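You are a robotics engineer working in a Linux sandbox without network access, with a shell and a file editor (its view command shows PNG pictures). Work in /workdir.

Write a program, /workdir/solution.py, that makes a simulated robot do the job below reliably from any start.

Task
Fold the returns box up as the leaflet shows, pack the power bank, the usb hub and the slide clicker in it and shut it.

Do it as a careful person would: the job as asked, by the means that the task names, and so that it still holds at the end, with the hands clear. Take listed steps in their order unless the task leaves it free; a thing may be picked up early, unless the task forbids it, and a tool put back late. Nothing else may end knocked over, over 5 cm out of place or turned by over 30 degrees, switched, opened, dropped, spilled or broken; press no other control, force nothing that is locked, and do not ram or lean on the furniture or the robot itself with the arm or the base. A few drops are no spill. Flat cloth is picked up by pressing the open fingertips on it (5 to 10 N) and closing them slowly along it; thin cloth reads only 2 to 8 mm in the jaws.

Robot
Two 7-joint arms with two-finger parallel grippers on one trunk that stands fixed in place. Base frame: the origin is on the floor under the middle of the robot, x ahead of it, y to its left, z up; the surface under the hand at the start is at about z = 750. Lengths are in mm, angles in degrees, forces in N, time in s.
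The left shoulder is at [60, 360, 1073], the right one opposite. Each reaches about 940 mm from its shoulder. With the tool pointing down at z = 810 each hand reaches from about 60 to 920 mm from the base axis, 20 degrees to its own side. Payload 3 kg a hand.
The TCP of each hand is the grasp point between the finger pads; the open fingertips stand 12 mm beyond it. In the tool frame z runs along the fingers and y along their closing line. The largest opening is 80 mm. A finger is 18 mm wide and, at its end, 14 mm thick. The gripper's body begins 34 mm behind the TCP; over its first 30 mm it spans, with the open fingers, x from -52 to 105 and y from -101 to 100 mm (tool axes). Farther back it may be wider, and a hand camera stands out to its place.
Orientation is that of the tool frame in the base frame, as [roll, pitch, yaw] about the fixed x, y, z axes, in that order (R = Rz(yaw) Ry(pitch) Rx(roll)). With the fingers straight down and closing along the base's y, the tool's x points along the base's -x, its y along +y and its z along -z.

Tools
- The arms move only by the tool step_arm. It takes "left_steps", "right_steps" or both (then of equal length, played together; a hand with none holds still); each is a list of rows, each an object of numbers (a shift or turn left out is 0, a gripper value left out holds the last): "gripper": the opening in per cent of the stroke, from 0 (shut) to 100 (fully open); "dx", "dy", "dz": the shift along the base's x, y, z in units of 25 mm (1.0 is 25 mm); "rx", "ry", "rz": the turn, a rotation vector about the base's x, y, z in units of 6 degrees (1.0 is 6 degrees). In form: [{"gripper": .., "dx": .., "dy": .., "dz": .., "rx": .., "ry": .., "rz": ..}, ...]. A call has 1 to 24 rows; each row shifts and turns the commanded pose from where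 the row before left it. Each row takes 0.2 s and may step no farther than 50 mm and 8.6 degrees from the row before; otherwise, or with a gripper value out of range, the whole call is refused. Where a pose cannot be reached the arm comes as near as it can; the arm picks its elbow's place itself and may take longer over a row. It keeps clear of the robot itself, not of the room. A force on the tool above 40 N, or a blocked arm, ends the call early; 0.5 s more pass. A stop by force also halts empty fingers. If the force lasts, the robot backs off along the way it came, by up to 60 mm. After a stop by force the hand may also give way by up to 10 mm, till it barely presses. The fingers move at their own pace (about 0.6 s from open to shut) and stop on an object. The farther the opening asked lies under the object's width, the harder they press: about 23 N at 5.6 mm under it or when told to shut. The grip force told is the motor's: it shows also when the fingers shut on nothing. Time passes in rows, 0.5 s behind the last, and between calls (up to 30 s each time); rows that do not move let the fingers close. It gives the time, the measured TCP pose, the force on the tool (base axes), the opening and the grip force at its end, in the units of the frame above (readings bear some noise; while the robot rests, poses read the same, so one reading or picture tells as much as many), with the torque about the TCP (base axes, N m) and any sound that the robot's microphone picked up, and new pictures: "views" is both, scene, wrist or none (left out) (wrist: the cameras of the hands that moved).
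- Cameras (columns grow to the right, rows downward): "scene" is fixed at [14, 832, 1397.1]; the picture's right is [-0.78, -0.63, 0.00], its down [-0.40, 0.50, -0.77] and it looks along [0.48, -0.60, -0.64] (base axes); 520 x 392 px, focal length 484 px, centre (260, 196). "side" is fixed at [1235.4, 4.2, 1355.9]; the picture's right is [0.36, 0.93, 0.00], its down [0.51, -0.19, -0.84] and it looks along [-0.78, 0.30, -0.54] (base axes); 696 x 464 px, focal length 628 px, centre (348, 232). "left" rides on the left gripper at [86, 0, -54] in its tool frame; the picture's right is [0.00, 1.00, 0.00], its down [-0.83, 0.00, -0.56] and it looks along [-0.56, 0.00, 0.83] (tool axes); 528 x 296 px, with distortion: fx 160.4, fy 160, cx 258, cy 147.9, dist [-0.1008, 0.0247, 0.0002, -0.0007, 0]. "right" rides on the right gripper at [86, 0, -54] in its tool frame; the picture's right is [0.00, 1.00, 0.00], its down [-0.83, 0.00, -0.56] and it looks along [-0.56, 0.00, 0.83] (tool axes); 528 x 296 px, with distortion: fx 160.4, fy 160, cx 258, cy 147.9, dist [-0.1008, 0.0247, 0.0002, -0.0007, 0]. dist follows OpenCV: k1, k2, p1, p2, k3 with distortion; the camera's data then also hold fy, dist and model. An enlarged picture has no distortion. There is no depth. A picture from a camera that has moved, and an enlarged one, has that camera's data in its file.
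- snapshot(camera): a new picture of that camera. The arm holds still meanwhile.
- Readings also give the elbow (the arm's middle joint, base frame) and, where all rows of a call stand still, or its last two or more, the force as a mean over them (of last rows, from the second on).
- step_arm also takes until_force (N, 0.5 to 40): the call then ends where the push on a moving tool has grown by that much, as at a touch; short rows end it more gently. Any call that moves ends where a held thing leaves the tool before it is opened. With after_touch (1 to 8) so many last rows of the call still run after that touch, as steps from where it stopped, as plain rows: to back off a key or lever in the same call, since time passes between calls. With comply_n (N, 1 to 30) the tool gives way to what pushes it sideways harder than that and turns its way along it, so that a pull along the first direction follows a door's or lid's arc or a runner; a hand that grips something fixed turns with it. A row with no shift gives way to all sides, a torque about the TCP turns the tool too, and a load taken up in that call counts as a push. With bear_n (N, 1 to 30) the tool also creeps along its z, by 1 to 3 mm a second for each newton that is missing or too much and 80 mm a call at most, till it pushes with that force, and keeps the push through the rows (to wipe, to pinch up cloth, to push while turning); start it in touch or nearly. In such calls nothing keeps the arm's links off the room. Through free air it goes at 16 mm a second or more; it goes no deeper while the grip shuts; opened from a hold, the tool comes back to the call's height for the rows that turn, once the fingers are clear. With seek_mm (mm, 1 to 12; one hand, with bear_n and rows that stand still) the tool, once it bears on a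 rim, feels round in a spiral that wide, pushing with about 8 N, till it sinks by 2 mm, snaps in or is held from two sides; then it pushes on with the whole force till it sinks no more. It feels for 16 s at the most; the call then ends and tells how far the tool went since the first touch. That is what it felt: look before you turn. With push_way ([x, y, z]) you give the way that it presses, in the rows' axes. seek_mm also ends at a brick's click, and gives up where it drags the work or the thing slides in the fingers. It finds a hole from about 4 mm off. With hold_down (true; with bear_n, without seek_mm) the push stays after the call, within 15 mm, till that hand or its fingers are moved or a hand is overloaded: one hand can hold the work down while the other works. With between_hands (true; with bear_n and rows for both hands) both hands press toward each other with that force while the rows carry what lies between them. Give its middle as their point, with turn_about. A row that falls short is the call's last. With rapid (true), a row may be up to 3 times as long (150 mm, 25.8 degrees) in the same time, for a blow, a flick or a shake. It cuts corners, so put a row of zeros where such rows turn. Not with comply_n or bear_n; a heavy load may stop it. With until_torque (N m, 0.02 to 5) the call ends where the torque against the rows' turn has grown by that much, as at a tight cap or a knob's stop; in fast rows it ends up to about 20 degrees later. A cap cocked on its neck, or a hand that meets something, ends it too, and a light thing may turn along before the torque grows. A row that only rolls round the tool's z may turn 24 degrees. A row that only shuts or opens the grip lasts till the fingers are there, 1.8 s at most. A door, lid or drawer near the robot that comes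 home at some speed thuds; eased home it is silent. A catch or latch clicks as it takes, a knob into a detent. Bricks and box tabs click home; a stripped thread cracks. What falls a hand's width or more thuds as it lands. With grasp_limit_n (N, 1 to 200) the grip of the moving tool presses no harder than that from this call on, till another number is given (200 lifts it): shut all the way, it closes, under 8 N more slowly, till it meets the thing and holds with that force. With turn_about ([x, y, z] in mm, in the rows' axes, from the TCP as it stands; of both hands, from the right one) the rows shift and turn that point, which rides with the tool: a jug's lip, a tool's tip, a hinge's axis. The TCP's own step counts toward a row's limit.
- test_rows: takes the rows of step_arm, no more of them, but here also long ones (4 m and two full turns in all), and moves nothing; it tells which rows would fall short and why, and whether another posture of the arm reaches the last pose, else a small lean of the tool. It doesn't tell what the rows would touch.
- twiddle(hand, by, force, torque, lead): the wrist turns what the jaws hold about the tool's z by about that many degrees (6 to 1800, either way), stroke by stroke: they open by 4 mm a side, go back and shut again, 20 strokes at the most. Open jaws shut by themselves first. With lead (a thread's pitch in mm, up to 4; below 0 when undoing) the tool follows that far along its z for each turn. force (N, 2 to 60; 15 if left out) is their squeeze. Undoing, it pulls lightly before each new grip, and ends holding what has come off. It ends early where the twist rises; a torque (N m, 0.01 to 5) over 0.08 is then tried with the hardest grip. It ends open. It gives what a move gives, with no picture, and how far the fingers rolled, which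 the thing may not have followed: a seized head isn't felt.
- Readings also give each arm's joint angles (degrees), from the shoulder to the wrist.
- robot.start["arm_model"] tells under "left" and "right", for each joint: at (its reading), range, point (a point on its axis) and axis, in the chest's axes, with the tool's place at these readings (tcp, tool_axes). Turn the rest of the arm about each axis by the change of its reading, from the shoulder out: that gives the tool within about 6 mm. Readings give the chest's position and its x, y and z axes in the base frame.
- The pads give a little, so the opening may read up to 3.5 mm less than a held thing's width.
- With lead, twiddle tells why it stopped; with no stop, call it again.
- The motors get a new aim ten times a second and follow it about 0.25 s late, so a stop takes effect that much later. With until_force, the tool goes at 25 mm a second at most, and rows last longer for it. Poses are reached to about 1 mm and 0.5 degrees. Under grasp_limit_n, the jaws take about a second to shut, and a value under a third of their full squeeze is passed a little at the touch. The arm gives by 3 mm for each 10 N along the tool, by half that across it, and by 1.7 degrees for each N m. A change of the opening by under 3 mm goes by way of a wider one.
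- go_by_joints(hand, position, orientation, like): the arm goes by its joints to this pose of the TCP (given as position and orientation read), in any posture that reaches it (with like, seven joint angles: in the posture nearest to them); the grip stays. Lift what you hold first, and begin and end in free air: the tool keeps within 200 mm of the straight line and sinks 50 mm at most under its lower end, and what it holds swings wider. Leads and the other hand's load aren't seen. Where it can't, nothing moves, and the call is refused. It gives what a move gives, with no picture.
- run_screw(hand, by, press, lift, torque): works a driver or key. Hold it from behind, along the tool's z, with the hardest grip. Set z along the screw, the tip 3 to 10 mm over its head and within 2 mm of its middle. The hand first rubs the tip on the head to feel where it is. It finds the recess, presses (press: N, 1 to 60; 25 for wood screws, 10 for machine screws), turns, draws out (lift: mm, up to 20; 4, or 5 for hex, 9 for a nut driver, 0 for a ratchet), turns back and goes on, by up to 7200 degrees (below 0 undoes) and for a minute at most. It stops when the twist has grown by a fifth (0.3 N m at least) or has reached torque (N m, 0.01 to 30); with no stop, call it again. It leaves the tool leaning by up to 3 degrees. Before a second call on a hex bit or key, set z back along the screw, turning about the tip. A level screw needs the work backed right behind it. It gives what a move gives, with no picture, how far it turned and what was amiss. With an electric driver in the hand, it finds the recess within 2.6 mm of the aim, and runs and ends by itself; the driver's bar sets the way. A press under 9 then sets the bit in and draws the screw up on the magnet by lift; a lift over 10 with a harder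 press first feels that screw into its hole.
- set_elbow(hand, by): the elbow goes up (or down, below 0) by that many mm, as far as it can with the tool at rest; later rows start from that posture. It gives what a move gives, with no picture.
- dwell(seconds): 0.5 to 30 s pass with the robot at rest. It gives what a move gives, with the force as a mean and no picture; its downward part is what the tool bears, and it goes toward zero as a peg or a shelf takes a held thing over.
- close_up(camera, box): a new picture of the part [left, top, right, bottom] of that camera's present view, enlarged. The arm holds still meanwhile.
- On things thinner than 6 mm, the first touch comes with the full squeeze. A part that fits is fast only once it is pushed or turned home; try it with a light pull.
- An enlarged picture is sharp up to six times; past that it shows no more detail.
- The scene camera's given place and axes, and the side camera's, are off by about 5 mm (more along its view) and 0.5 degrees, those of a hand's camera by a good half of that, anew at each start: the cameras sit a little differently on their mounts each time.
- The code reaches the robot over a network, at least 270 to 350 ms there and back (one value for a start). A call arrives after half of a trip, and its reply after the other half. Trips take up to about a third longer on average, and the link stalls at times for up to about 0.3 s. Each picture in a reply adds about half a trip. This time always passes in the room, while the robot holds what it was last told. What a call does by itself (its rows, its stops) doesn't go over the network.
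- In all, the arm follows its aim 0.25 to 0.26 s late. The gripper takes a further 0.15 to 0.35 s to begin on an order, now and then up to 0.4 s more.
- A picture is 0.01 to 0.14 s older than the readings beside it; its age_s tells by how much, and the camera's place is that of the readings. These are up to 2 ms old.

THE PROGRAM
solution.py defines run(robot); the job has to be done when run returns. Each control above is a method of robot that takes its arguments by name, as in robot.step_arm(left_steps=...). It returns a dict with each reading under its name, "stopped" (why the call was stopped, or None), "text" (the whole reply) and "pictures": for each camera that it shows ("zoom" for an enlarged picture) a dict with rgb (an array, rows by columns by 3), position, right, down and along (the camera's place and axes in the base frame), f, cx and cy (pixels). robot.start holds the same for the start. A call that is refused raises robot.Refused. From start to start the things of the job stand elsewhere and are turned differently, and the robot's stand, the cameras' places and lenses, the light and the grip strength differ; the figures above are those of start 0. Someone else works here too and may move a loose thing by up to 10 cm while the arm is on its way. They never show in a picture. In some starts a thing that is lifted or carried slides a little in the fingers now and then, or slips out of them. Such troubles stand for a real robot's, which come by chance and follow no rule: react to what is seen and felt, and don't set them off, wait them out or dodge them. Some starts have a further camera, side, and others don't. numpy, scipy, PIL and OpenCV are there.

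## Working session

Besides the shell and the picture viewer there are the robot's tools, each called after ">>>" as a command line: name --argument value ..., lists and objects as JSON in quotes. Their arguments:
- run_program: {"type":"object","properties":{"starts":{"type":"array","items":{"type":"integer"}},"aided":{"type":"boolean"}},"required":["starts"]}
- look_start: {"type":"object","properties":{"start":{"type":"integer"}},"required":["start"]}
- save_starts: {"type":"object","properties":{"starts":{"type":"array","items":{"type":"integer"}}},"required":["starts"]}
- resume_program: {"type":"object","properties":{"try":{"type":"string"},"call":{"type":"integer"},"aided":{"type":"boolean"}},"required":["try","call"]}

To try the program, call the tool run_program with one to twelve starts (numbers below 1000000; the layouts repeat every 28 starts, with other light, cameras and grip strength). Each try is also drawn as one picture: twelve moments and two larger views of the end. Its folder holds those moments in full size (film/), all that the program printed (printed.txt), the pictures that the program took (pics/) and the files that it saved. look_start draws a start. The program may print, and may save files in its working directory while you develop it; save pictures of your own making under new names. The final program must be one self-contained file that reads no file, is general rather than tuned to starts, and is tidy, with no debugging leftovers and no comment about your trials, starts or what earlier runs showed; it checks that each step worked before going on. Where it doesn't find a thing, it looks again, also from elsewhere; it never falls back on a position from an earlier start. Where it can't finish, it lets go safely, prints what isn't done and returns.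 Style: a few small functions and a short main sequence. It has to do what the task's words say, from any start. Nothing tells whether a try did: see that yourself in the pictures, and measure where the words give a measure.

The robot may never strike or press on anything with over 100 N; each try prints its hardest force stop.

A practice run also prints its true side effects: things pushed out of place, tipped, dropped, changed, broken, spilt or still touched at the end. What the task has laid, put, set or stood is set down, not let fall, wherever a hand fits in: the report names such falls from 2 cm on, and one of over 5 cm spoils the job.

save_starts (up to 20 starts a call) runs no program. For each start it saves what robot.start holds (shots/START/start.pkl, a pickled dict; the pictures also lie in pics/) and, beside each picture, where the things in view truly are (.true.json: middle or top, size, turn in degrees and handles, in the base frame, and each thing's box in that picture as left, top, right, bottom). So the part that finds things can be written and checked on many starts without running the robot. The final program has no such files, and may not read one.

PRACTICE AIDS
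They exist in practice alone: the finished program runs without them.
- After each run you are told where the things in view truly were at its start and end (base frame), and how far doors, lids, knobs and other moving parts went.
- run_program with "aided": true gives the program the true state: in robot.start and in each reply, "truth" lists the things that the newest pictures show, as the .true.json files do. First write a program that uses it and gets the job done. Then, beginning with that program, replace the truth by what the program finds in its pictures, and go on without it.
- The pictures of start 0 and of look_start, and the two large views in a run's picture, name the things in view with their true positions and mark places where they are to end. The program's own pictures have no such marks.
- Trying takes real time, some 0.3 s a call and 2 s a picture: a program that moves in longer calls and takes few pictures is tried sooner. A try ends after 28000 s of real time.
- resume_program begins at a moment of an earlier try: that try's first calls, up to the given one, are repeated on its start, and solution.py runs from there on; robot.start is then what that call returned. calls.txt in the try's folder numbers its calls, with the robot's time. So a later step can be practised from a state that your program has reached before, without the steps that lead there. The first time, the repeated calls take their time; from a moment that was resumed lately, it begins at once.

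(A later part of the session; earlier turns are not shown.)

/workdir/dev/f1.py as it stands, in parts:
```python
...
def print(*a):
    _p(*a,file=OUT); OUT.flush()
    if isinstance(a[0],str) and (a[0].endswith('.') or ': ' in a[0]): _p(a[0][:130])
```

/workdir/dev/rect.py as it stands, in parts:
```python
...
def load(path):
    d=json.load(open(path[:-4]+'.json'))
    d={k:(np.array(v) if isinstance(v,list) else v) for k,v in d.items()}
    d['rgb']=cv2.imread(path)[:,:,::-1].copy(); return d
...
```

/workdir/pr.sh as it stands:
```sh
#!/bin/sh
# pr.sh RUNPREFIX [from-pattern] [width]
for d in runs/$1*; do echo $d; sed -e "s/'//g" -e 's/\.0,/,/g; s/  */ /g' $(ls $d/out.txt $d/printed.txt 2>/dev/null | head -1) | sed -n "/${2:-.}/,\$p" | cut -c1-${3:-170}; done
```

```bash
cd /workdir; cat src/c_steps.py
```

```text
# ---------------------------------------------------------------- ways to handle card

def press(arms, box, hand, u, v, axes, gap=80, force=18, level=3):
    """Holds the card down with the fingertips."""
    arms.travel(**{hand: box.touch((u, v, level + 7), axes, gap, -Z)})
    arms.move(mm=1.5, rest=2, **{hand: box.touch((u, v, level - 4), axes, gap, -Z)})
    arms.bear(hand, force)


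def pinch(arms, hand, pose, gap=50, grip=HARD):
    """Straddles an upright panel from above and shuts on it."""
    arms.travel(80, **{hand: pose.opened(gap)})
    arms.move(rest=2 if grip == HARD else 6, grip=grip, **{hand: [pose.opened(g) for g in (50, 38, 26, 16, 8, 0) if g < gap]})
    if not 1 < arms.gap(hand) < 15:
        raise Trouble("the panel is not in the fingers")


def sweep(crease, length, angle, lean, gap, yaw=180, deep=14, bite=0):
    """The pose whose fingers' sides hold a panel at that angle; the crease's x points outward."""
    along, under, finger = cos_sin(angle), cos_sin(angle - 90), cos_sin(90 - lean)
    x, z = (length - bite) * along + 1.5 * under - deep * (finger if angle < 90 - lean else along)
    axes = upright(yaw, (lean, 0))
    return crease.tip((x, 0, z + 1.5), axes, gap, edge=-9 * np.sign(axes[0, 0]))


def fold(arms, hand, crease, length, start, top, gap, leans, yaw=180, overhangs=False, hold=25):
    """Takes a panel by its raised or overhanging edge, bends it to `top` and holds it there to set the crease."""
    def at(angle, bite=0):
        lean = np.interp(angle, [100, 150], leans)
        room = length * cos_sin(angle)[1] - 2.5 - 18 * cos_sin(lean)[1]
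        return sweep(crease, length, angle, lean, gap, yaw, 14 if overhangs or angle > 45 else min(14, room), bite)

    if start < 40:
        arms.travel(62, **{hand: at(start, -10).shifted(6 * Z)})
        arms.move(mm=2, rest=1, **{hand: [at(start, -10), at(start, 2)]})
    else:
        start -= 15
        arms.travel(75, **{hand: at(start, -3)})
    angle = min(top + 4, 162)
    rise = [at(a, max(0, 1 - (a - start) / 15)) for a in np.arange(start + 3, angle - 2, 4)]
    arms.move(rest=2, **{hand: rise + [at(angle)]})
    for _ in range(3):
        step = at(top + 1).point - at(top).point
        short = (at(top).point - arms.pose(hand).point) @ step / (step @ step)
        if short < 1.5:
            break
        angle += min(5, short)
        arms.move(mm=2, rest=2, **{hand: at(angle)})
    arms.wait(hold)
    arms.move(**{hand: [at(a) for a in np.arange(top - 5, top / 2 - 6, -6)]})


def slide_blank(arms, box, goal):
    """Slides the flat blank over the table under both hands' fingertips."""
    def at(share, height):
        place = box.toward(goal, share)
        return {"left": place.tip((40, 200, height), upright(-90), 0),
                "right": place.tip((-72, -160, height), upright(90), 0)}

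    arms.travel(50, **at(0, 10))
    arms.move(mm=1.5, rest=2, **at(0, -1))
    arms.follow([at(share, -1) for share in (0.25, 0.5, 0.75, 1)], mm=1.8)
    arms.move(mm=5, **at(1, 20))


def slide_tray(arms, box, goal):
    """Takes the tray by its front wall and slides it to the goal."""
    def at(share):
        return box.toward(goal, share).tip((0, -73, 34), upright(180), 0)

    pinch(arms, "right", at(0), 40)
    count = int(abs(goal.yaw - box.yaw) + np.linalg.norm(goal.origin - box.origin) / 2) // 5 + 3
    arms.move(right=[at(share).shifted(Z) for share in np.linspace(0, 1, count)] + [at(1)])
    arms.let_go("right", 36)


# ---------------------------------------------------------------- folding the box up

def raise_far_panels(arms, box):
    """Pins the far side and far wing and tilts the rest of the blank, which leaves both raised."""
    def at(angle, bite):
        return sweep(box.child(SIDE, 10, 180), 254.6, angle, 25, 70, bite=bite)

    press(arms, box, "left", 124, 150, upright(-180, (8, 0)), force=20)
    arms.travel(right=at(0, -10))
    arms.move(mm=2, rest=1, right=at(0, 1))
    arms.move(right=[at(a, 2) for a in [1, 2, 3, 4.5, *range(6, 45, 2)]])
    arms.wait(8)
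    arms.move(right=[at(a, 2) for a in np.linspace(44, 21, 7)])
    arms.move(right=[at(a, 0) for a in np.linspace(19, 0, 8)] + [at(0, -10)],
              left=[arms.aim["left"].shifted(z * Z) for z in range(5, 50, 5)])


def fold_near_side(arms, box):
    press(arms, box, "left", 60, 45, upright(-90, (0, 25)), gap=40)
    fold(arms, "right", box.child(-SIDE, -10, 180), 51.4, box["near side"], 151, 70, (25, 10), overhangs=True)


def fold_far_side(arms, box):
    press(arms, box, "right", -55, -20, upright(0, (0, -15)), gap=40, force=20)
    fold(arms, "left", box.child(SIDE, 10), 51.4, box["far side"], 151, 70, (8, 10), yaw=0)


def fold_ear(arms, box, hand, side, end, start):
    """Pinches an ear of an upright side and swings it in."""
    def at(angle):
        cos, sin = cos_sin(angle)
        return box.tip((side * (SIDE - 50 * sin), end * (EAR + 50 * cos), 29), upright(end * (side * angle - 90)), 0)

    pinch(arms, hand, at(start))
    arms.move(**{hand: [at(a) for a in np.linspace(start, 151, 25)[1:]]})
    arms.wait(20)
    arms.move(**{hand: [at(a) for a in np.linspace(151, 90, 9)[1:]]})
    arms.let_go(hand, 30)


def fold_ears(arms, box, hand, end):
    for side, name in ((1, "far"), (-1, "near")):
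        angle = box[f"{name} {'front' if end < 0 else 'back'} ear"]
        if angle < 60:
            fold_ear(arms, box, hand, side, end, angle)


def fold_front_ears(arms, box):
    press(arms, box, "left", 0, 215, upright(-90), force=16)
    fold_ears(arms, box, "right", -1)


def fold_back_ears(arms, box):
    press(arms, box, "right", 0, -165, upright(90, (0, -15)), force=16)
    fold_ears(arms, box, "left", 1)


def raise_front(arms, box):
    """Tips the tray back by its far side to get behind the front strip's edge, and raises that."""
    wall = box.tip((SIDE, 42, 25), upright(-90, (0, 20)), 0)

    def tipped(angle):
        return wall.swung(box.point(0, WALL, 1.5), -box.axes[:, 0], angle)

    def at(angle, bite=0):
        return sweep(box.child(25, -WALL, -90), 107.5, angle, 20, 80, deep=17, bite=bite)

    pinch(arms, "left", wall)
    arms.move(left=[tipped(a) for a in np.linspace(0, 9, 5)])
    arms.travel(right=at(14, -12))
    arms.move(mm=2, rest=1, right=at(14, 2.5))
    arms.move(left=[tipped(a) for a in np.linspace(9, 0, 7)], right=[at(a, 2.5) for a in np.linspace(14, 21, 7)])
    arms.move(rest=3, right=[at(a, max(0, 2.5 - (a - 21) / 15)) for a in np.linspace(24, 82, 17)])
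    arms.move(right=[at(a) for a in np.linspace(80, 38, 7)] + [at(38, -20)])
    arms.let_go("left", 50)


def roll_front(arms, box):
    """Pushes the front wall up, rolls the inner wall over the ears and pinches its tabs into their slots."""
    start, bend = box["front wall"], box["wall top"] + box["inner wall"]

    def way(angle):
        return cos_sin(180 - angle)

    def behind(wall):
        """The inner finger's back against the end of the strip when the front wall stands at this angle."""
        end = HIGH * way(wall) + 6.8 * way(wall + box["wall top"]) + 49.6 * way(wall + bend)
        v, z = end + 1.5 * way(wall + bend - 90) - 13.5 * way(max(90, wall + bend))
        return box.tip((0, v - WALL - 48, z), upright(0), 60)

    def pad(angle):
        """Where the inner fingertip meets the inner wall when that points at this angle."""
        return (vec(-WALL - 12 * np.clip((190 - angle) / 40, 0, 1), 52.6) + 6.8 * way(min(188, angle / 2 + 75))
                + np.interp(angle, [195, 235], [35, 41]) * way(angle) + 0.5 * way(angle - 90))

    def jaws(inner, lean, gap=None):
        """The inner fingertip at that place; without a gap, the outer finger on the front wall."""
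        across = way(180 + lean)
        gap = gap or (inner - vec(-WALL - 1.5, 52.6)) @ across
        return box.tip((0, *(inner - across * gap / 2)), upright(0, (0, lean)), gap)

    def over(angle, gap=None):
        return jaws(pad(angle), np.clip(angle - 195, 0, 20), gap)

    def astride(wall, gap=80, clear=0):
        """The outer fingertip behind the top of the front wall when that stands at this angle."""
        outer = vec(-WALL - clear, 1.5) + HIGH * way(wall) - 13 * way(max(66, wall)) + 1.5 * way(wall - 90)
        return jaws(outer + gap * way(156), -24, gap)

    stroke = (pad(247)[0] + 69.5) / cos_sin(20)[0]
    shut = [jaws(pad(247) - way(200) * d, 20) for d in np.linspace(0, stroke, 7)]
    press(arms, box, "left", 0, 150, upright(-90, (0, 15)), force=18)
    if start > 80:
        arms.travel(right=shut[0].opened(shut[0].gap + 16))
    elif bend > 75:
        arms.travel(120, right=astride(start, clear=16))
        arms.move(mm=3, rest=3, right=[astride(a) for a in np.linspace(start, 90, 4)] + [astride(90, 38)])
        arms.move(mm=2, deg=2.5, rest=3, right=[jaws(pad(210) - 8 * way(210), 0), over(224), over(232), over(240)])
    else:
        arms.travel(120, right=behind(start - 8))
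        arms.move(rest=1, right=[behind(a) for a in np.linspace(start, 86, 9)]
                  + [over(a, 60) for a in np.arange(90 + max(0, bend), 196, 7)])
        arms.move(mm=2, deg=2.5, rest=3, right=[over(202, 56), over(209, 54), over(216, 52), over(223, 49), over(231), over(240)])
    arms.correct("right")
    arms.move(mm=2, right=shut)
    for _ in range(4):
        arms.move(rest=5, grip=HARD, right=shut[-1].opened(0))
        if arms.gap("right") < 17.5:
            arms.move(rest=3, grip=10, right=arms.aim["right"])
            arms.move(mm=1, rest=2, right=arms.aim["right"].shifted(-9 * Z))
        arms.move(rest=3, grip=HARD, right=arms.aim["right"].opened(arms.gap("right") + 4))
        if arms.clicks >= 2:
            break
        arms.move(mm=3, rest=1, right=shut[-1].opened(None))
    arms.move(rest=3, right=shut[0].shifted(6 * Z))
    arms.let_go("right", 70)


def seat_tabs(arms, box):
    """Presses on the top of the front wall till its tabs click home."""
    arms.travel(right=box.tip((0, -72, 62), upright(90), 70))
    arms.move(mm=1.5, rest=2, until=18, right=box.tip((0, -72, 44), upright(90)))
    arms.move(mm=10, right=arms.aim["right"].shifted(30 * Z))


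def fold_far_wing(arms, box):
    """The wings are bent only just past upright: their spring is what holds the lid shut."""
    press(arms, box, "right", -38, 200, upright(0, (-20, 0)))
    fold(arms, "left", box.child(WING, 214), 44, box["far wing"], 100, 30, (8, 8), hold=10)


def fold_near_wing(arms, box):
    press(arms, box, "left", 56, 262, upright(-90, (0, 22)), gap=24, force=20)
    fold(arms, "right", box.child(-WING, 203, 180), 44, box["near wing"], 102, 20, (25, 25), overhangs=True, hold=10)


def raise_flap(arms, box):
    """Pins the flap and tilts the rest of the box, held lightly by its near side, which leaves the flap raised."""
    side = box.tip((-SIDE, -35, 28), upright(90, (0, -18)), 0)

    def at(angle):
        return side.swung(box.point(0, FLAP, 1.5), -box.axes[:, 0], angle).shifted(box.axes[:, 1] * angle / 30)

    press(arms, box, "left", 0, 289, upright(-90, (0, 25)))
    pinch(arms, "right", side, grip=9)
    arms.move(right=[at(a) for a in np.linspace(0, 46, 24)])
    arms.wait(8)
    arms.move(right=[at(a) for a in np.linspace(46, 12, 15)])
    arms.move(right=[at(a) for a in np.linspace(11, 0, 10)], left=[arms.aim["left"].shifted(z * Z) for z in range(5, 55, 5)])
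    arms.let_go("right", 50)


def fold_flap(arms, box):
    """The flap is bent nearly double, so that it stays turned in enough to pass the front wall."""
    press(arms, box, "right", 0, 160, upright(90, (0, -8)))
    fold(arms, "left", box.child(0, FLAP, 90), 42.4, box["flap"], 163, 70, (10, 20))


# ---------------------------------------------------------------- shutting it

def hold_tray(arms, box):
    press(arms, box, "right", 0, -74, upright(90, (0, -40)), force=16, level=54)


def raise_lid(arms, box):
    """Lifts the lid by its far wing, which leaves it standing clear of the table."""
    wing = box.tip((WING, 230, 19), upright(90, (0, 25)), 0)

    def at(angle):
        return wing.swung(box.point(0, WALL, 1.5), box.axes[:, 0], angle)

    hold_tray(arms, box)
    pinch(arms, "left", wing, 72)
    arms.move(left=[at(a) for a in np.linspace(0, 58, 20)])
    arms.wait(8)
    arms.move(left=[at(a) for a in np.linspace(58, 28, 8)])
    arms.let_go("left", 60)


def crease_lid(arms, box):
    """Swings back wall and lid up from behind and a little past upright, and lets them spring back."""
    crease, start = box.child(0, WALL, 90), box["back wall"] + 0.75 * box["lid"]

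    def at(angle, bite=0):
        if angle < 90:
            return sweep(crease, 195.6, angle, 22, 80, bite=bite)
        return sweep(crease, 144.5, angle, 22, 80).shifted(HIGH * Z)

    hold_tray(arms, box)
    arms.travel(170, left=at(start, -20))
    arms.move(mm=3, left=at(start, 1))
    arms.move(left=[at(a) for a in np.r_[np.linspace(start, 89, 20), np.linspace(92, 120, 8)]])
    arms.wait(20)
    arms.move(left=[at(a) for a in np.r_[np.linspace(116, 92, 6), np.linspace(86, 50, 9)]] + [at(50, -20)])
    arms.move(mm=10, right=arms.aim["right"].shifted(30 * Z), left=arms.aim["left"].shifted(70 * Z))


def tuck_lid(arms, box):
    """Pushes both wings in and carries the lid down between the fingertips."""
    def at(wall, lid, share=1, clear=0):
        poses = {}
        for hand, side, name in zip(HANDS, (-1, 1), ("near wing", "far wing")):
            angle = box[name] + share * (97 - box[name])
            out, depth = 23 * cos_sin(angle) + 1.5 * cos_sin(angle - 90)
            v, z = (WALL, 1.5) + HIGH * cos_sin(wall) + 116 * cos_sin(wall + lid) + depth * cos_sin(wall + lid + 90)
            axes = turn(Z, 15 * side) @ upright(90, (45 * side, 0))
            poses[hand] = box.touch((side * (WING + out + clear), v, z), axes, 0, -side * X)
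        return poses

    start = box["back wall"], box["lid"]
    way = np.array([start, (start[0] + 14, start[1] + 4), (76, 27), (84, 35), (85, 48), (83, 66), (81, 84)])
    arms.travel(230, **at(*start, 0, 30))
    arms.follow([at(*start, 0, 2)], mm=7)
    arms.follow([at(*start, share) for share in np.linspace(0, 1, 10)], rest=2)
    arms.follow([at(*(a + share * (b - a))) for a, b in zip(way, way[1:]) for share in np.linspace(0, 1, 7)[1:]], rest=1)
    arms.follow([at(*way[-1], 1, 30)], mm=4)


def press_lid(arms, box):
    """Pushes the lid down till it is level with the walls."""
    arms.travel(130, right=box.tip((0, -52, 100), upright(90), 80))
    arms.move(mm=2.5, rest=2, until=12, right=box.tip((0, -52, 53.5), upright(90)))
    arms.wait(10)
    arms.move(mm=4, right=arms.aim["right"].shifted(30 * Z))
```

```bash
cd /workdir; cat src/b_vision.py; cat dev/w2.py dev/o1.py dev/f1.py
```

```text
# ---------------------------------------------------------------- seeing

CAMERA = vec(86, 0, -54)
CAMERA_AXES = np.array([[0, 1, 0], [-0.83, 0, -0.56], [-0.56, 0, 0.83]]).T
CELL = 4
GRID = np.stack([*np.meshgrid(np.arange(160, 1080, CELL), np.arange(-520, 760, CELL), indexing="ij"),
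                 np.full((920 // CELL, 1280 // CELL), TABLE)], -1)


def looking(camera, target):
    """The hand's pose that has its camera at that place and the target in view beside the fingers."""
    way = np.subtract(target, camera)
    yaw, slant = heading(way), heading((-way[2], math.hypot(*way[:2]))) - 20
    axes = upright(yaw, -slant * cos_sin(yaw))
    return Pose(camera - axes @ CAMERA, axes, 80)


class Camera:
    """What is learnt of a hand's camera: the errors of its mount and lens, and the table's colour as it shows it."""

    def __init__(self):
        self.error, self.white = np.zeros(7), None


class View:
    """An undistorted picture from a hand's camera."""

    def __init__(self, camera, picture):
        self.camera, self.place = camera, vec(*picture["position"])
        self.axes = np.array([picture[name] for name in ("right", "down", "along")]).T
        self.focal, self.centre = picture["f"], vec(picture["cx"], picture["cy"]) - 0.5
        self.rgb = cv2.GaussianBlur(picture["rgb"].astype(np.float32), (0, 0), 0.5) + 3
        down, right = (np.indices(self.rgb.shape[:2]) - self.centre[::-1, None, None]) / self.focal
        self.clear = ((down < 0.25) | (abs(right) < 0.32) & (down < 0.7)).astype(np.float32)
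        if camera.white is None:
            colours = self.on_table(self.rgb)[(self.on_table(self.clear) > 0.9) & (abs(GRID[..., 0] - 620) < 140)]
            camera.white = np.median(colours[colours[:, 2] > np.percentile(colours[:, 2], 60)], 0)
        self.rgb *= camera.white[1] / camera.white
        table = (abs(self.tints()).max(-1) < 0.05) & (self.rgb[..., 1] > 0.6 * camera.white[1])
        if table.mean() > 0.1:
            self.rgb *= np.median(self.rgb[table][:, 1:2] / self.rgb[table], 0)
        floor = (self.rgb[..., 1] < 0.4 * camera.white[1]) & (self.rgb[..., 0] < 1.12 * self.rgb[..., 1])
        floor = cv2.dilate(cv2.erode(cv2.medianBlur(floor.astype(np.uint8), 3), np.ones((3, 3))), np.ones((11, 11)))
        self.weight = self.clear * (1 - 0.75 * floor).astype(np.float32)

    def project(self, points):
        shift, spin, zoom = np.split(self.camera.error, [3, 6])
        local = ((points - self.place) @ self.axes - shift) @ Rotation.from_rotvec(spin, degrees=True).as_matrix()
        return self.focal * (1 + zoom) * local[..., :2] / np.maximum(local[..., 2:], 5) + self.centre

    def on_table(self, image, height=0):
        """The image as seen from straight above, on the grid."""
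        return cv2.remap(image, self.project(GRID + height * Z).astype(np.float32), None, cv2.INTER_LINEAR)

    def tints(self):
        return np.log(self.rgb[..., :2] / self.rgb[..., 1:])

    def card(self):
        """How much each pixel looks like card, from 0 to 1."""
        red, green, blue = cv2.split(self.rgb)
        share = (red - green) / (0.125 * red + 2)
        olive = np.maximum(0, (green - blue) / (0.2 * green + 2) - 1.3 * share - 0.3)
        return np.clip(np.minimum(1.1 * share - 0.1 - olive, 8 - 2.5 * share), 0, 1)

    def like(self, item):
        """How much each pixel has the item's colour, from 0 to 1."""
        tint = self.tints() / (item.tint @ item.tint)
        along, across = tint @ item.tint, abs(tint @ (item.tint[::-1] * (1, -1)))
        share = np.minimum(1.5 * along - 0.25, 4.5 - 1.5 * along) - np.maximum(0, 1.5 * across - 0.4 - along / 3)
        share = np.clip(share, 0, 1) * (self.rgb.max(-1) > 0.2 * self.camera.white[1])
        return cv2.GaussianBlur(share.astype(np.float32), (0, 0), 0.8)

    def outline(self, solids, fine):
        return shadow(np.split(self.project(np.vstack(solids)), np.cumsum([len(s) for s in solids[:-1]])), self.clear.shape, fine)


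def shadow(shapes, size, fine=1):
    """How much of each pixel the shapes' hulls cover, drawn so many times finer."""
    canvas = np.zeros((size[0] * fine, size[1] * fine), np.uint8)
    for shape in shapes:
        corners = np.clip(((shape + 0.5) * fine - 0.5) * 16, -1e6, 1e6).round().astype(np.int32)
        cv2.fillConvexPoly(canvas, cv2.convexHull(corners), 255, shift=4)
    return cv2.resize(canvas, size[::-1], interpolation=cv2.INTER_AREA).astype(np.float32) / 255


def search(views, masks, solids, yaws, height=0, where=True):
    """The place on the table where the masks look most like these solids from above, and how well."""
    weights = [view.on_table(view.clear, height) / np.sum((GRID - view.place) ** 2, -1) ** 2 for view in views]
    seen = sum(view.on_table(mask, height) * weight for view, mask, weight in zip(views, masks, weights))
    seen = (seen / (sum(weights) + 1e-20)).astype(np.float32)
    half = int(np.abs(np.vstack(solids)[:, :2]).max() * 1.2 / CELL) + 6
    best = (-1, None)
    for yaw in yaws:
        inside = shadow([(solid @ turn(Z, yaw).T)[:, 1::-1] / CELL + half for solid in solids], (2 * half + 1,) * 2, 2)
        ring = cv2.dilate(inside, np.ones((7, 7))) - inside
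        score = cv2.filter2D(seen, -1, inside / inside.sum() - ring / ring.sum(), borderType=cv2.BORDER_CONSTANT) * where
        cell = np.unravel_index(score.argmax(), score.shape)
        if score[cell] > best[0]:
            best = (score[cell], Frame(*GRID[cell][:2], yaw))
    return best


def table_edge(views):
    """The x at which the dark floor gives way to the table."""
    light = sum(view.on_table(view.clear * (view.rgb[..., 1] > 0.5 * view.camera.white[1])) for view in views)
    light = (light / (sum(view.on_table(view.clear) for view in views) + 0.01))[:100, abs(GRID[0, :, 1]) < 360].mean(1)
    return GRID[3 + np.argmax(light[6:] + light[4:-2] - light[2:-4] - light[:-6]), 0, 0]


class Fit:
    """Compares the masks with the outline of a model, whose solids depend on some values."""

    def __init__(self, views, masks, model):
        self.views, self.masks, self.model = views, masks, model

    def misfit(self, values, scale):
        solids, parts = self.model(values), []
        for view, mask in zip(self.views, self.masks):
            part = (view.outline(solids, 3 if scale == 1 else 1) - mask) * view.weight
            part = cv2.resize(part, None, fx=1 / scale, fy=1 / scale, interpolation=cv2.INTER_AREA)
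            parts.append(cv2.GaussianBlur(part, (0, 0), 1).ravel() * (0.4 * scale))
        return np.concatenate(parts)

    def cost(self, values):
        return np.sum(self.misfit(values, 2) ** 2)

    def refine(self, values, spreads, steps, scales):
        """Gauss-Newton from coarse to fine; each value is held near its start by its spread."""
        start, values, free = values, values.copy(), np.flatnonzero(spreads)
        weights = np.diag(1 / spreads[free] ** 2)
        for scale in scales:
            nudges = np.diag(steps * math.sqrt(scale))[free]
            slopes = np.array([(self.misfit(values + nudge, scale) - self.misfit(values - nudge, scale)) / (2 * nudge.sum())
                               for nudge in nudges])
            for _ in range(4):
                pull = slopes @ self.misfit(values, scale) + weights @ (values - start)[free]
                values[free] -= np.linalg.solve(slopes @ slopes.T + weights, pull)
        return values

    def match(self, values):
        """From 0 to 1: how much more the masks are set just inside the outline than just outside it."""
        shares = np.zeros((2, 2))
        for view, mask in zip(self.views, self.masks):
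            inside = view.outline(self.model(values), 1)
            band = np.ones((2 * int(math.sqrt(inside.sum()) / 25) + 5,) * 2)
            rims = inside - cv2.erode(inside, band), cv2.dilate(inside, band) - inside
            shares += [((rim * view.clear * mask).sum(), (rim * view.clear).sum()) for rim in rims]
        within, without = shares[:, 0] / (shares[:, 1] + 50)
        return within - without


def fit_box(views, box, angles):
    """The box near this one that the views show, and how well; some creases may have moved, to about these angles."""
    def model(values):
        return box.changed(dict(zip(angles, values[3:])), Frame(*values[:3]))

    fit = Fit(views, [view.card() for view in views], lambda values: model(values).solids())
    values, count = np.r_[box.origin[:2], box.yaw, list(angles.values())], len(angles)
    undone = np.r_[0, 0, 0, [box[name] - angle for name, angle in angles.items()]]
    steps = np.r_[0.7, 0.7, 0.25, [1.5] * count]
    values = fit.refine(values, np.r_[60, 60, 20, [0] * count], steps, (24, 16, 8, 4))
    values = min((values + share * undone for share in np.arange(0, 1.1, 0.125)), key=fit.cost)
    for crease in np.eye(3 + count)[3:]:
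        values = values + crease * min(range(-100, 30, 10), key=lambda by: fit.cost(values + by * crease) + abs(by) / 3)
    values = fit.refine(values, np.r_[60, 60, 20, [8] * count], steps, (4, 2, 1, 1))
    return model(values), fit.match(values)


def fit_item(views, item, place, floor=0):
    fit = Fit(views, [view.like(item) for view in views], lambda values: [item_solid(item, Frame(*values), floor)])
    values = fit.refine(np.r_[place.origin[:2], place.yaw], vec(30, 30, 30), vec(0.5, 0.5, 1), (8, 4, 2, 1))
    return Frame(*values), fit.match(values)


def calibrate(views, box, cameras):
    """Finds the two cameras' errors from views of the flat blank."""
    def model(values):
        for camera, error in zip(cameras, values[3:].reshape(2, 7)):
            camera.error = error
        return Box(*values[:3]).solids()

    spreads = np.r_[20, 20, 10, [3, 3, 4, 0.4, 0.4, 0.4, 0.01] * 2]
    steps = np.r_[0.7, 0.7, 0.25, [0.7, 0.7, 1.5, 0.1, 0.1, 0.2, 0.002] * 2]
    fit = Fit(views, [view.card() for view in views], model)
    model(fit.refine(np.r_[box.origin[:2], box.yaw, np.zeros(14)], spreads, steps, (6, 2, 1)))


class Eyes:
    """Looks with the hands' cameras, and knows the table's near edge and where the things were last seen."""

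    def __init__(self, arms):
        self.arms, self.cameras = arms, {hand: Camera() for hand in HANDS}
        self.edge, self.box, self.places = None, Box(0, 0, 0), {}

    def shoot(self, hand, points=None):
        """An enlarged picture of these points, or of all that the hand's camera sees."""
        frame = vec(10, 0, 518, 285)
        if points is not None:
            pose = self.arms.pose(hand)
            local = ((points - pose.point) @ pose.axes - CAMERA) @ CAMERA_AXES
            pixels = 160 * local[:, :2] / local[:, 2:] + (258, 148)
            frame = np.clip(np.r_[pixels.min(0) - 12, pixels.max(0) + 12], (0, 0, 60, 40), (468, 256, 528, 296))
        reply = self.arms.call("close_up", camera=hand, box=frame.round().astype(int).tolist())
        return View(self.cameras[hand], reply["pictures"]["zoom"])

    def surveys(self):
        """Wide views of the table, and again from elsewhere for as long as they are asked for."""
        for x in (530, 620, 450):
            self.arms.travel(self.box.height() + 40, exact=False, left=looking(vec(x, 540, 1170), vec(x, 300, TABLE)),
                             right=looking(vec(x, -430, 1110), vec(x, -230, TABLE)))
            views = [self.shoot(hand) for hand in HANDS]
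            self.arms.travel(exact=False, right=looking(vec(x, -200, 1110), vec(x, 0, TABLE)))
            yield views + [self.shoot("right")]

    def spot(self, views, item):
        """Notes where the views show the item; true if they do."""
        on_table = (GRID[..., 0] > self.edge - 20) & (GRID[..., 1] < 400)
        score, place = search(views, [view.like(item) for view in views], [item_solid(item, Frame(0, 0, 0))],
                              range(-30, 150, 10), 15, on_table)
        if score > 0.45:
            self.places[item.name] = place
        return score > 0.45

    def spot_box(self, views, angles, yaw):
        """Notes where the views show the box, turned by about that much; true if they do."""
        shape = self.box.changed(angles, Frame(0, 0, 0))
        place = search(views, [view.card() for view in views], shape.solids(), yaw + np.arange(-88, 89, 8), shape.height() / 3)[1]
        box, match = fit_box(views, self.box.changed(place=place), angles)
        if match > 0.5:
            self.box = self.box.changed(place=box)
        return match > 0.5

    def find_all(self):
        for views in self.surveys():
            self.edge = table_edge(views)
            if all([self.spot_box(views, {}, 0)] + [self.spot(views, item) for item in ITEMS]):
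                return
        raise Trouble("the blank or an item is not to be seen")

    def find(self, item):
        if not any(self.spot(views, item) for views in self.surveys()):
            raise Trouble(f"the {item.name} is not to be seen")

    def from_home(self, angles):
        """Both hands go to their places beside the box and take a picture of it."""
        corners = np.vstack(self.box.solids() + self.box.changed(angles).solids())
        middle = (corners.min(0) + corners.max(0)) / 2
        cameras = {"left": vec(440, 520, 1170), "right": vec(440, -340, 1170)}
        poses = {hand: looking(camera, middle + (camera - middle) * (0.12, 0.12, 0)) for hand, camera in cameras.items()}
        self.arms.travel(max(90, corners[:, 2].max() - TABLE + 40), exact=False, **poses)
        self.arms.unwind()
        return [self.shoot(hand, corners) for hand in HANDS]

    def look(self, angles=None):
        """Measures the box anew, after a step that should have brought some creases to these angles."""
        angles = angles or {}
        for _ in range(3):
            box, match = fit_box(self.from_home(angles), self.box, angles)
            if match > 0.6:
                far, self.box = np.linalg.norm(box.origin - self.box.origin) > 25, box
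                if not far:
                    return
            elif not any(self.spot_box(views, angles, self.box.yaw) for views in self.surveys()):
                break
        raise Trouble("the box is not to be seen as it should be")

    def calibrate(self):
        views = []
        for hand in HANDS:
            for u in (-120, 120):
                self.arms.travel(exact=False, **{hand: looking(self.box.point(u, 60, 370), self.box.point(-u / 20, 60, 0))})
                views.append(self.shoot(hand, np.vstack(self.box.solids())))
            home = self.from_home({})
        calibrate(views + home, self.box, self.cameras.values())
        self.look()

    def packed(self):
        """The items that a look from above shows lying in the tray."""
        self.arms.travel(exact=False, right=looking(self.box.point(0, -70, 330), self.box.point(0, 0, 0)))
        views = [self.shoot("right", self.box.solids()[0])]
        return [item for item in ITEMS if self.spot(views, item) and self.box.holds(item_solid(item, self.places[item.name]))]

# ---- dev wrapper: logs truth beside the estimates
import pickle
np.set_printoptions(precision=1, suppress=True, linewidth=200)
JOINTS=False; T={}; LOG=[]; N=[0]; TAG=['start']; PICS=[]; MOVES=[]
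def note(r):
    for t in r.get('truth') or []: T[t['name'].replace('returns box ','').replace('left ','near ').replace('right ','far ').replace('lid w','w').replace('lid f','f')]=t
_call=Arms.call
def _c(self,control,**a):
    r=_call(self,control,**a); note(r); N[0]+=1
    if control in('step_arm','go_by_joints','dwell'): MOVES.append((TAG[0],N[0],control,a,{k:v for k,v in r.items() if k not in('pictures','truth')},{h:self.aim[h].point for h in HANDS}))
    if control=='close_up': PICS.append((a['camera'],r['pictures']['zoom']))
    return r
Arms.call=_c
def tbox():
    b=T['returns box']; return Box(*b['centre'][:2],b['yaw'],{k:T[k]['now'] for k in PANELS if k in T})
def rec(eyes,tag):
    LOG.append(dict(tag=tag,n=N[0],views=list(PICS),T=dict(T),est=(eyes.box.origin,eyes.box.yaw,eyes.box.angles),cams={h:(c.error,c.white) for h,c in eyes.cameras.items()})); PICS.clear()
    pickle.dump(LOG,open('log.pkl','wb')); pickle.dump(MOVES,open('moves.pkl','wb'))
_look=Eyes.look
def _l(self,angles=None):
    old=self.box
    try: _look(self,angles)
    finally: rec(self,TAG[0])
    b=self.box; t=tbox() if 'returns box' in T else b
    print(TAG[0],N[0],round(self.arms.reading['clock']),b.origin[:2],round(b.yaw,1),'err',(b.origin-t.origin)[:2],' '.join(f"{''.join(w[0] for w in k.split()) if ' ' in k else k}:{b[k]:.0f}/{t[k]:.0f}" for k in PANELS if k in (angles or {}) or abs(b[k]-old[k])>6 or abs(b[k]-t[k])>12),'clk',self.arms.clicks,*([[round(self.arms.reading[h+'_joint angles'][k]) for k in(0,1,2,4)] for h in HANDS] if JOINTS else []))
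Eyes.look=_l
def wrap(cls,name):
    f=getattr(cls,name)
    def g(self,*a):
        try: r=f(self,*a)
        finally: rec(self,name)
        print(name,N[0],self.edge,{k[:5]:np.r_[p.origin[:2],p.yaw].round().tolist() for k,p in self.places.items()},len(r) if name=='packed' else ''); return r
    setattr(cls,name,g)
for n in('find','find_all','packed'): wrap(Eyes,n)
_fi=fit_item
def fit_item(v,item,place,floor=0):
    p,m=_fi(v,item,place,floor); print(' hover',item.name,N[0],round(m,2),(p.origin-place.origin)[:2],(p.origin-T[item.name]['centre'])[:2] if item.name in T else ''); return p,m
_attempt=attempt
SPY={}
def attempt(step,arms,*a):
    TAG[0]=step.__name__; old=arms.move
    if step.__name__ in SPY:
        hand,keys=SPY[step.__name__]; box=a[0]
        def mv(*aa,**k):
            r=old(*aa,**k)
            if hand in k:
                if T: arms.call('snapshot',camera='scene')
                p=arms.pose(hand); b=tbox() if T else box
                print('  ',N[0],'tip',box.local(p.point+12*p.axes[:,2])[1:],'gap',arms.gap(hand),arms.reading[hand+'_grasp_force'],'F',(arms.force(hand)@box.axes)[1:],np.array([b[k] for k in keys]),box.local(b.origin)[:2],arms.clicks)
            return r
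        arms.move=mv
    try: return _attempt(step,arms,*a)
    finally: arms.move=old

SPY['roll_front']=('right',['front wall','wall top','inner wall'])
SPY['raise_flap']=('right',['back wall','lid','flap'])
_mv=Arms.move; FORCED=[]
def mv(self,*a,**k):
    if TAG[0]=='roll_front' and k.get('grip')==200 and not FORCED and round(self.robot.start['left_position'][0]) in (519,):
        FORCED.append(1); raise Trouble('forced')
    return _mv(self,*a,**k)
Arms.move=mv
_p=print; OUT=open('out.txt','w')
def print(*a):
    _p(*a,file=OUT); OUT.flush()
    if isinstance(a[0],str) and (a[0].endswith('.') or ': ' in a[0]): _p(a[0][:130])
```

```bash
cd /workdir; ./pr.sh 064_start7 crease_lid 200; echo; ./pr.sh 064_start9 raise_front 200 | head -70
```

```text
runs/064_start7
crease_lid 448 1207 [593.3 26.3] -2.9 err [1.3 0.3] bw:46/21 lid:12/13 clk 2
 hover power bank 451 0.78 [ 0.8 -1.6] [-0.2 -1.6]
carry 464 1238 [593.1 26.3] -3.0 err [1.1 0.3] clk 2
 hover usb hub 467 0.7 [1.7 1.9] [-0.3 -0.1]
carry: stopped in row 10 (right hand): the held thing left the tool; the commanded pose is now the measured one
pack: the usb hub is not to be seen
Not done: the box is not packed, not shut.

runs/064_start9
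raise_front 215 627 [388.5 -21.4] 1.4 err [-0.5 2.6] fw:38/37 clk 0
 221 tip [-217. 40.9] gap 60.1 0.0 F [ 0.7 -0.2] [37.2 1.3 1.4] [ 0.5 -1.6] 0
 223 tip [-218.4 39. ] gap 60.1 0.1 F [-0.8 0. ] [37.2 1.3 1.4] [ 0.5 -1.6] 0
 226 tip [-65.7 44.1] gap 59.8 0.1 F [-0.6 3.7] [90.5 94.5 9.8] [ 1.5 -1.6] 0
 228 tip [-67.1 27.6] gap 40.4 0.1 F [3.3 4.4] [90.5 98.2 45.3] [ 1.5 -1.6] 0
roll_front: right hand out of reach, approached as far as the arm can: row 1 (row 1: the arm would meet the other arm; short by 4.0 mm and 2.0 degrees)
 233 tip [-68.5 25.7] gap 56.2 0.1 F [0.2 2.9] [89.7 96.4 42. ] [ 1.4 -4.6] 0
 235 tip [-61.9 85.5] gap 56.2 0.0 F [0.1 0.4] [51.9 57.2 24.6] [ 0.8 12.4] 0
roll_front 240 677 [388.2 -6.6] 1.4 err [-0.8 2.4] fw:50/52 wt:38/57 iw:48/25 clk 0
 246 tip [-84.5 43.7] gap 80.0 0.1 F [-0.4 0.2] [51.9 57.2 24.6] [ 0.7 -2.4] 0
 248 tip [-84.4 43.9] gap 80.0 0.1 F [ 0.5 -0.5] [51.9 57.2 24.6] [ 0.7 -2.4] 0
roll_front: stopped in row 20 (left hand): the force on the tool passed its limit at 40 N (the readings are from after the stop); the commanded pose is now the measured one
 253 tip [-50.6 54.6] gap 54.2 0.0 F [0. 1.] [67.2 68.4 27.2] [ 1.6 33.6] 0
 255 tip [-61.5 112.1] gap 54.3 0.1 F [-0. -0.5] [52. 57.2 24.7] [ 1.7 35.6] 0
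roll_front 265 725 [389. 31.9] 1.4 err [-0. 2.9] fw:51/52 wt:32/57 iw:54/25 clk 0
 271 tip [-81.8 45.4] gap 80.2 0.2 F [-0. -0.5] [52. 57.2 24.6] [-0.1 -2.9] 0
 273 tip [-85.3 44.4] gap 80.2 0.2 F [ 0.8 -0.7] [52. 57.2 24.6] [-0.1 -2.9] 0
roll_front: stopped in row 21 (left hand): the force on the tool passed its limit at 40 N (the readings are from after the stop); the commanded pose is now the measured one
 278 tip [-54.1 52.1] gap 53.6 0.0 F [0. 1.1] [66.5 70.1 29.6] [ 0.8 31. ] 0
 280 tip [-63.9 109.6] gap 53.6 0.0 F [-0.6 0.1] [52. 57.2 25.2] [ 0.8 33. ] 0
roll_front 290 773 [388.7 67.7] 1.2 err [-0.3 2.7] fw:50/52 wt:28/57 iw:59/25 clk 0
 296 tip [-81.5 43.2] gap 79.8 0.1 F [0. 0.4] [51.9 57.2 25.2] [ 0.2 -2.7] 0
 298 tip [-85.7 44.6] gap 79.8 0.2 F [0. 0.4] [51.9 57.2 25.2] [ 0.2 -2.7] 0
 301 tip [-62.9 47.4] gap 37.7 0.2 F [-0.5 1. ] [85.2 70.1 27.8] [1.3 1.2] 0
 304 tip [-69.3 27.2] gap 39.6 1.5 F [2.6 2.1] [88.5 96.8 50.9] [1.3 0.2] 0
roll_front: right hand out of reach, approached as far as the arm can: row 1 (row 1: the arm would meet the other arm; short by 2.0 mm and 3.0 degrees)
 309 tip [-69.7 26.1] gap 55.6 0.1 F [-0.6 2. ] [88. 94.3 42.6] [ 1.2 -5.8] 0
 311 tip [-63.2 85.2] gap 55.6 0.0 F [0. 0.1] [52.1 57.3 26.1] [ 1.3 -1.8] 0
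roll_front 316 826 [389.9 68.2] 1.3 err [-0.1 2.2] fw:50/52 wt:24/57 iw:64/26 clk 0
fold_up: the front walls tabs did not click home
Not done: the box is not folded up, not packed, not shut.
```

```bash
cd /workdir; cat > dev/mv.py <<'E'
import pickle,sys,numpy as np
np.set_printoptions(precision=1,suppress=True,linewidth=200)
M=pickle.load(open(f'runs/{sys.argv[1]}/moves.pkl','rb'))
a,b=int(sys.argv[2]),int(sys.argv[3]); hands=sys.argv[4:] or ['right']
for tag,n,c,args,r,aim in M:
    if a<=n<=b:
        rows={k[0]:len(v) for k,v in args.items() if k.endswith('_steps')}
        print(tag[:10],n,c[:4],rows,{k[:7]:v for k,v in args.items() if k in('until_force','grasp_limit_n','seconds')},round(r['clock'],1),*[(h[0],r[h+'_position'],[round(x) for x in r[h+'_wrist_force']],r[h+'_opening'],round(r[h+'_grasp_force'])) for h in hands],(r['stopped'] or '')[:120])
E
python3 - <<'E'
import pickle
M=pickle.load(open('/workdir/runs/064_start7/moves.pkl','rb'))
print([ (t,n) for t,n,c,a,r,_ in M if r['stopped']])
E
```

```text
[('carry', 30), ('slide_blank', 67), ('seat_tabs', 314), ('carry', 471)]
```

```bash
cd /workdir; python3 dev/mv.py 064_start7 448 480; python3 - <<'E'
import pickle
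M=pickle.load(open('/workdir/runs/064_start7/moves.pkl','rb'))
for t,n,c,a,r,_ in M:
    if n in(471,): print(r['text']); print([{k:round(v,2) for k,v in x.items()} for x in a['right_steps']])
E
python3 dev/mv.py 064_start7 22 45; ls runs/064_start7; ls runs/064_start7/film
```

```text
carry 449 step {'r': 14} {} 1213.1 ('r', [621.4, -329.7, 807.2], [0, 0, 0], 75.9, 0) 
carry 450 step {'r': 1} {} 1214.1 ('r', [621.5, -329.5, 808.7], [-1, -1, 1], 75.9, 0) 
carry 452 step {'r': 3} {} 1216.2 ('r', [623.2, -332.3, 794.4], [0, 0, 0], 66.1, 0) 
carry 453 step {'r': 5} {'until_f': 10} 1218.1 ('r', [623.1, -330.6, 769.7], [1, 0, 1], 66.1, 0) 
carry 454 step {'r': 5} {} 1220.5 ('r', [623.0, -330.8, 769.8], [1, 0, 0], 43.5, 28) 
carry 455 step {'r': 14} {} 1224.1 ('r', [546.0, 30.6, 798.9], [0, 0, -1], 43.8, 27) 
carry 456 step {'r': 1} {} 1225.2 ('r', [546.4, 30.8, 796.4], [0, 0, -1], 43.8, 27) 
carry 457 step {'r': 8} {'until_f': 12} 1227.7 ('r', [547.6, 31.2, 773.0], [-1, -2, 3], 43.8, 27) 
carry 458 step {'r': 4} {'grasp_l': 200} 1230.3 ('r', [547.8, 31.2, 773.1], [0, 0, 0], 49.8, 0) 
carry 459 step {'r': 3} {} 1231.8 ('r', [547.8, 30.1, 814.8], [1, 0, 0], 49.8, 0) 
carry 460 step {'l': 17, 'r': 17} {} 1236.0 ('r', [477.4, -246.0, 1165.5], [0, 1, 0], 79.5, 0) 
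carry 461 go_b {} {} 1237.0 ('r', [477.5, -245.9, 1165.4], [0, 0, 0], 79.5, 0) 
carry 462 go_b {} {} 1238.5 ('r', [477.4, -246.0, 1165.9], [0, 0, 0], 79.5, 0) 
carry 465 step {'r': 14} {} 1244.0 ('r', [532.9, -330.5, 808.2], [0, 0, 0], 75.9, 0) 
carry 466 step {'r': 1} {} 1245.2 ('r', [532.0, -329.4, 808.5], [0, 0, -1], 75.9, 0) 
carry 468 step {'r': 3} {} 1247.3 ('r', [533.7, -327.3, 793.4], [0, 0, -1], 55.6, 0) 
carry 469 step {'r': 5} {'until_f': 10} 1249.3 ('r', [532.9, -327.4, 769.1], [0, -1, 0], 55.6, 0) 
carry 470 step {'r': 5} {} 1251.7 ('r', [532.9, -327.5, 769.1], [0, -1, -1], 33.2, 27) 
carry 471 step {'r': 14} {} 1254.5 ('r', [579.6, -108.8, 829.9], [0, 1, -1], 0.1, 15) stopped in row 10 (right hand): the held thing left the tool; the commanded pose is now the measured one
carry 472 step {'l': 4} {'grasp_l': 200} 1256.2 ('r', [580.5, -112.0, 830.3], [0, -1, 0], 0.1, 15) 
carry 473 step {'l': 11} {} 1259.3 ('r', [580.5, -112.0, 830.3], [0, 0, 0], 0.1, 15) 
carry 474 step {'r': 4} {'grasp_l': 200} 1261.4 ('r', [580.5, -112.0, 830.3], [-1, 0, 0], 16.1, 0) 
carry 475 step {'r': 11} {} 1264.4 ('r', [580.8, -112.3, 889.7], [0, 0, 0], 16.1, 0) 
carry 476 step {'l': 14, 'r': 14} {} 1268.1 ('r', [531.9, -340.2, 1070.6], [0, 0, 0], 79.8, 0) 
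carry 479 step {'r': 9} {} 1271.9 ('r', [531.9, -108.5, 1071.4], [0, 0, 0], 79.8, 0) 
clock: 1254.5
left_position: [474.8, 426.7, 1167.2]
left_orientation: [-180.0, 31.0, 110.4]
left_wrist_force: [-0.8, 1.3, -1.4]
left_wrist_torque: [-0.12, -0.01, -0.02]
left_opening: 79.7
left_grasp_force: 0.0
left_joint angles: [3.9, -28.8, -21.6, 135.1, 21.9, 70.5, -92.2]
left_elbow: [-24.7, 395.5, 1385.0]
right_position: [579.6, -108.8, 829.9]
right_orientation: [179.4, -0.2, -91.4]
right_wrist_force: [-0.1, 1.0, -0.7]
right_wrist_torque: [-0.12, -0.02, 0.01]
right_opening: 0.1
right_grasp_force: 15.1
right_joint angles: [26.2, 26.7, -0.5, 120.9, 0.7, 33.0, -63.3]
right_elbow: [257.2, -267.7, 1315.8]
right joints allow a turn about the tool's z of: [220.0, -180.0]
chest position: [0.2, 0.8, 1072.9]
chest axes: [[1.0, 0.0002, -0.0001], [-0.0002, 1.0, -0.0008], [0.0001, 0.0008, 1.0]]
heard: thud
stops so far: 1, the hardest at 40 N
stopped in row 10 (right hand): the held thing left the tool; the commanded pose is now the measured one
[{'dx': 0.0, 'dy': 0.0, 'dz': 1.22, 'rx': 0.0, 'ry': 0.0, 'rz': 0.0}, {'dx': 0.0, 'dy': 0.0, 'dz': 1.22, 'rx': 0.0, 'ry': 0.0, 'rz': 0.0}, {'dx': 0.31, 'dy': 1.42, 'dz': 0.0, 'rx': 0.0, 'ry': 0.0, 'rz': -0.05}, {'dx': 0.31, 'dy': 1.42, 'dz': 0.0, 'rx': 0.0, 'ry': 0.0, 'rz': -0.05}, {'dx': 0.31, 'dy': 1.42, 'dz': 0.0, 'rx': 0.0, 'ry': 0.0, 'rz': -0.05}, {'dx': 0.31, 'dy': 1.42, 'dz': 0.0, 'rx': 0.0, 'ry': 0.0, 'rz': -0.05}, {'dx': 0.31, 'dy': 1.42, 'dz': 0.0, 'rx': 0.0, 'ry': 0.0, 'rz': -0.05}, {'dx': 0.31, 'dy': 1.42, 'dz': 0.0, 'rx': 0.0, 'ry': 0.0, 'rz': -0.05}, {'dx': 0.31, 'dy': 1.42, 'dz': 0.0, 'rx': 0.0, 'ry': 0.0, 'rz': -0.05}, {'dx': 0.31, 'dy': 1.42, 'dz': 0.0, 'rx': 0.0, 'ry': 0.0, 'rz': -0.05}, {'dx': 0.31, 'dy': 1.42, 'dz': 0.0, 'rx': 0.0, 'ry':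 0.0, 'rz': -0.05}, {'dx': 0.31, 'dy': 1.42, 'dz': 0.0, 'rx': 0.0, 'ry': 0.0, 'rz': -0.05}, {'dx': 0.0, 'dy': 0.0, 'dz': -1.32, 'rx': 0.0, 'ry': 0.0, 'rz': 0.0}, {'dx': 0.0}]
carry 22 step {'r': 5} {} 41.5 ('r', [699.0, 49.4, 768.9], [0, 0, 0], 43.9, 27) 
carry 23 step {'r': 13} {} 45.0 ('r', [621.7, -329.1, 794.4], [1, 0, -1], 43.9, 27) 
carry 24 step {'r': 1} {} 46.0 ('r', [622.7, -329.7, 794.1], [0, 0, -1], 43.9, 27) 
carry 25 step {'r': 8} {'until_f': 12} 48.5 ('r', [622.9, -329.9, 768.9], [0, 0, -1], 43.9, 27) 
carry 26 step {'r': 4} {'grasp_l': 200} 50.6 ('r', [622.8, -329.9, 768.9], [0, -1, 0], 49.6, 0) 
carry 27 step {'r': 3} {} 52.1 ('r', [623.3, -331.6, 814.7], [-1, 0, -1], 49.6, 0) 
carry 28 step {'r': 18} {} 56.5 ('r', [789.0, -113.5, 793.8], [0, 0, 0], 0.2, 21) 
carry 29 step {'r': 1} {} 57.6 ('r', [786.4, -116.2, 795.6], [0, 0, 1], 0.2, 21) 
carry 30 step {'r': 17} {'until_f': 4} 61.5 ('r', [785.6, -117.6, 785.0], [-1, 0, 1], 0.2, 21) stopped in row 15 (right hand): the force on the tool changed by as much as was asked; the commanded pose now lies on th
carry 31 step {'r': 4} {} 63.1 ('r', [785.9, -117.6, 784.9], [-1, -1, 3], 0.2, 21) 
carry 32 step {'r': 3} {} 64.6 ('r', [786.1, -117.5, 784.9], [-1, 0, 7], 0.2, 21) 
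carry 33 step {'r': 24} {} 70.2 ('r', [740.8, -134.3, 784.9], [1, -1, 7], 0.2, 21) 
carry 34 step {'r': 11} {} 73.2 ('r', [720.1, -141.7, 784.9], [1, 0, 8], 0.2, 22) 
carry 35 step {'r': 4} {} 74.8 ('r', [719.7, -144.2, 819.9], [0, 0, -2], 0.2, 21) 
carry 36 step {'l': 18, 'r': 18} {} 79.3 ('r', [529.0, -338.3, 1069.0], [0, 0, 1], 80.1, 0) 
carry 39 step {'r': 9} {} 83.0 ('r', [530.3, -109.3, 1070.8], [0, -1, 0], 80.1, 0) 
carry 41 step {'r': 12} {} 87.2 ('r', [730.6, -126.1, 806.7], [1, 0, 1], 75.8, 0) 
carry 42 step {'r': 1} {} 88.3 ('r', [727.6, -123.9, 808.4], [0, 0, 0], 75.8, 0) 
carry 44 step {'r': 3} {} 90.4 ('r', [729.4, -122.0, 794.1], [0, 0, 0], 58.0, 0) 
carry 45 step {'r': 5} {'until_f': 10} 92.2 ('r', [730.0, -122.1, 770.1], [0, 1, 0], 58.0, 0) 
calls.txt
film
film.png
log.pkl
moves.pkl
out.txt
pics
printed.txt
solution.py
00_0s.png
01_87s.png
02_204s.png
03_416s.png
04_732s.png
05_780s.png
06_807s.png
07_864s.png
08_997s.png
09_1016s.png
10_1144s.png
11_1298s.png
```

```bash
cd /workdir; python3 - <<'E'
import pickle,glob
for d in sorted(glob.glob('/workdir/runs/064*/moves.pkl')):
    M=pickle.load(open(d,'rb'))
    print(d)
    for t,n,c,a,r,_ in M:
        if r['stopped']: print('  ',t,n,r['stopped'][:110],r['right_position'],r['right_opening'], [l for l in r['text'].split('\n') if l.startswith('heard')])
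E
grep -l "left the tool" runs/*/printed.txt runs/*/out.txt 2>/dev/null
```

```text
/workdir/runs/064_start0/moves.pkl
   seat_tabs 264 stopped in row 12 (right hand): the force on the tool changed by as much as was asked; the commanded pose now  [438.8, -70.0, 816.7] 69.9 []
/workdir/runs/064_start11/moves.pkl
   carry 30 stopped in row 15 (right hand): the force on the tool changed by as much as was asked; the commanded pose now  [739.8, 0.0, 784.0] 0.0 []
   seat_tabs 266 stopped in row 11 (right hand): the force on the tool changed by as much as was asked; the commanded pose now  [492.0, -53.1, 816.4] 69.9 []
   carry 413 stopped in row 8 (right hand): the force on the tool changed by as much as was asked; the commanded pose now l [510.9, 22.9, 773.8] 33.1 []
/workdir/runs/064_start7/moves.pkl
   carry 30 stopped in row 15 (right hand): the force on the tool changed by as much as was asked; the commanded pose now  [785.6, -117.6, 785.0] 0.2 []
   slide_blank 67 stopped in row 9 (right hand): the force on the tool passed its limit at 40 N (the readings are from after the [500.0, -104.4, 763.8] 14.0 []
   seat_tabs 314 stopped in row 11 (right hand): the force on the tool changed by as much as was asked; the commanded pose now  [570.7, -67.8, 816.7] 70.1 []
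   carry 471 stopped in row 10 (right hand): the held thing left the tool; the commanded pose is now the measured one [579.6, -108.8, 829.9] 0.1 ['heard: thud']
/workdir/runs/064_start8/moves.pkl
   carry 20 stopped in row 9 (right hand): the held thing left the tool; the commanded pose is now the measured one [480.8, -324.2, 801.5] 0.0 []
   carry 54 stopped in row 12 (right hand): the force on the tool changed by as much as was asked; the commanded pose now  [782.1, -71.6, 785.2] 0.0 []
   seat_tabs 299 stopped in row 11 (right hand): the force on the tool changed by as much as was asked; the commanded pose now  [541.0, -35.7, 816.8] 69.7 []
/workdir/runs/064_start9/moves.pkl
   carry 25 stopped in row 8 (right hand): the force on the tool changed by as much as was asked; the commanded pose now l [467.8, -330.7, 769.7] 33.1 []
   roll_front 249 stopped in row 20 (left hand): the force on the tool passed its limit at 40 N (the readings are from after the [391.5, -61.8, 815.3] 38.1 []
   roll_front 274 stopped in row 21 (left hand): the force on the tool passed its limit at 40 N (the readings are from after the [386.1, -26.6, 812.6] 38.1 []
runs/040_start11/printed.txt
runs/057_start7/printed.txt
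runs/063_start7/printed.txt
runs/064_start7/printed.txt
runs/064_start8/printed.txt
runs/064_start7/out.txt
runs/064_start8/out.txt
```

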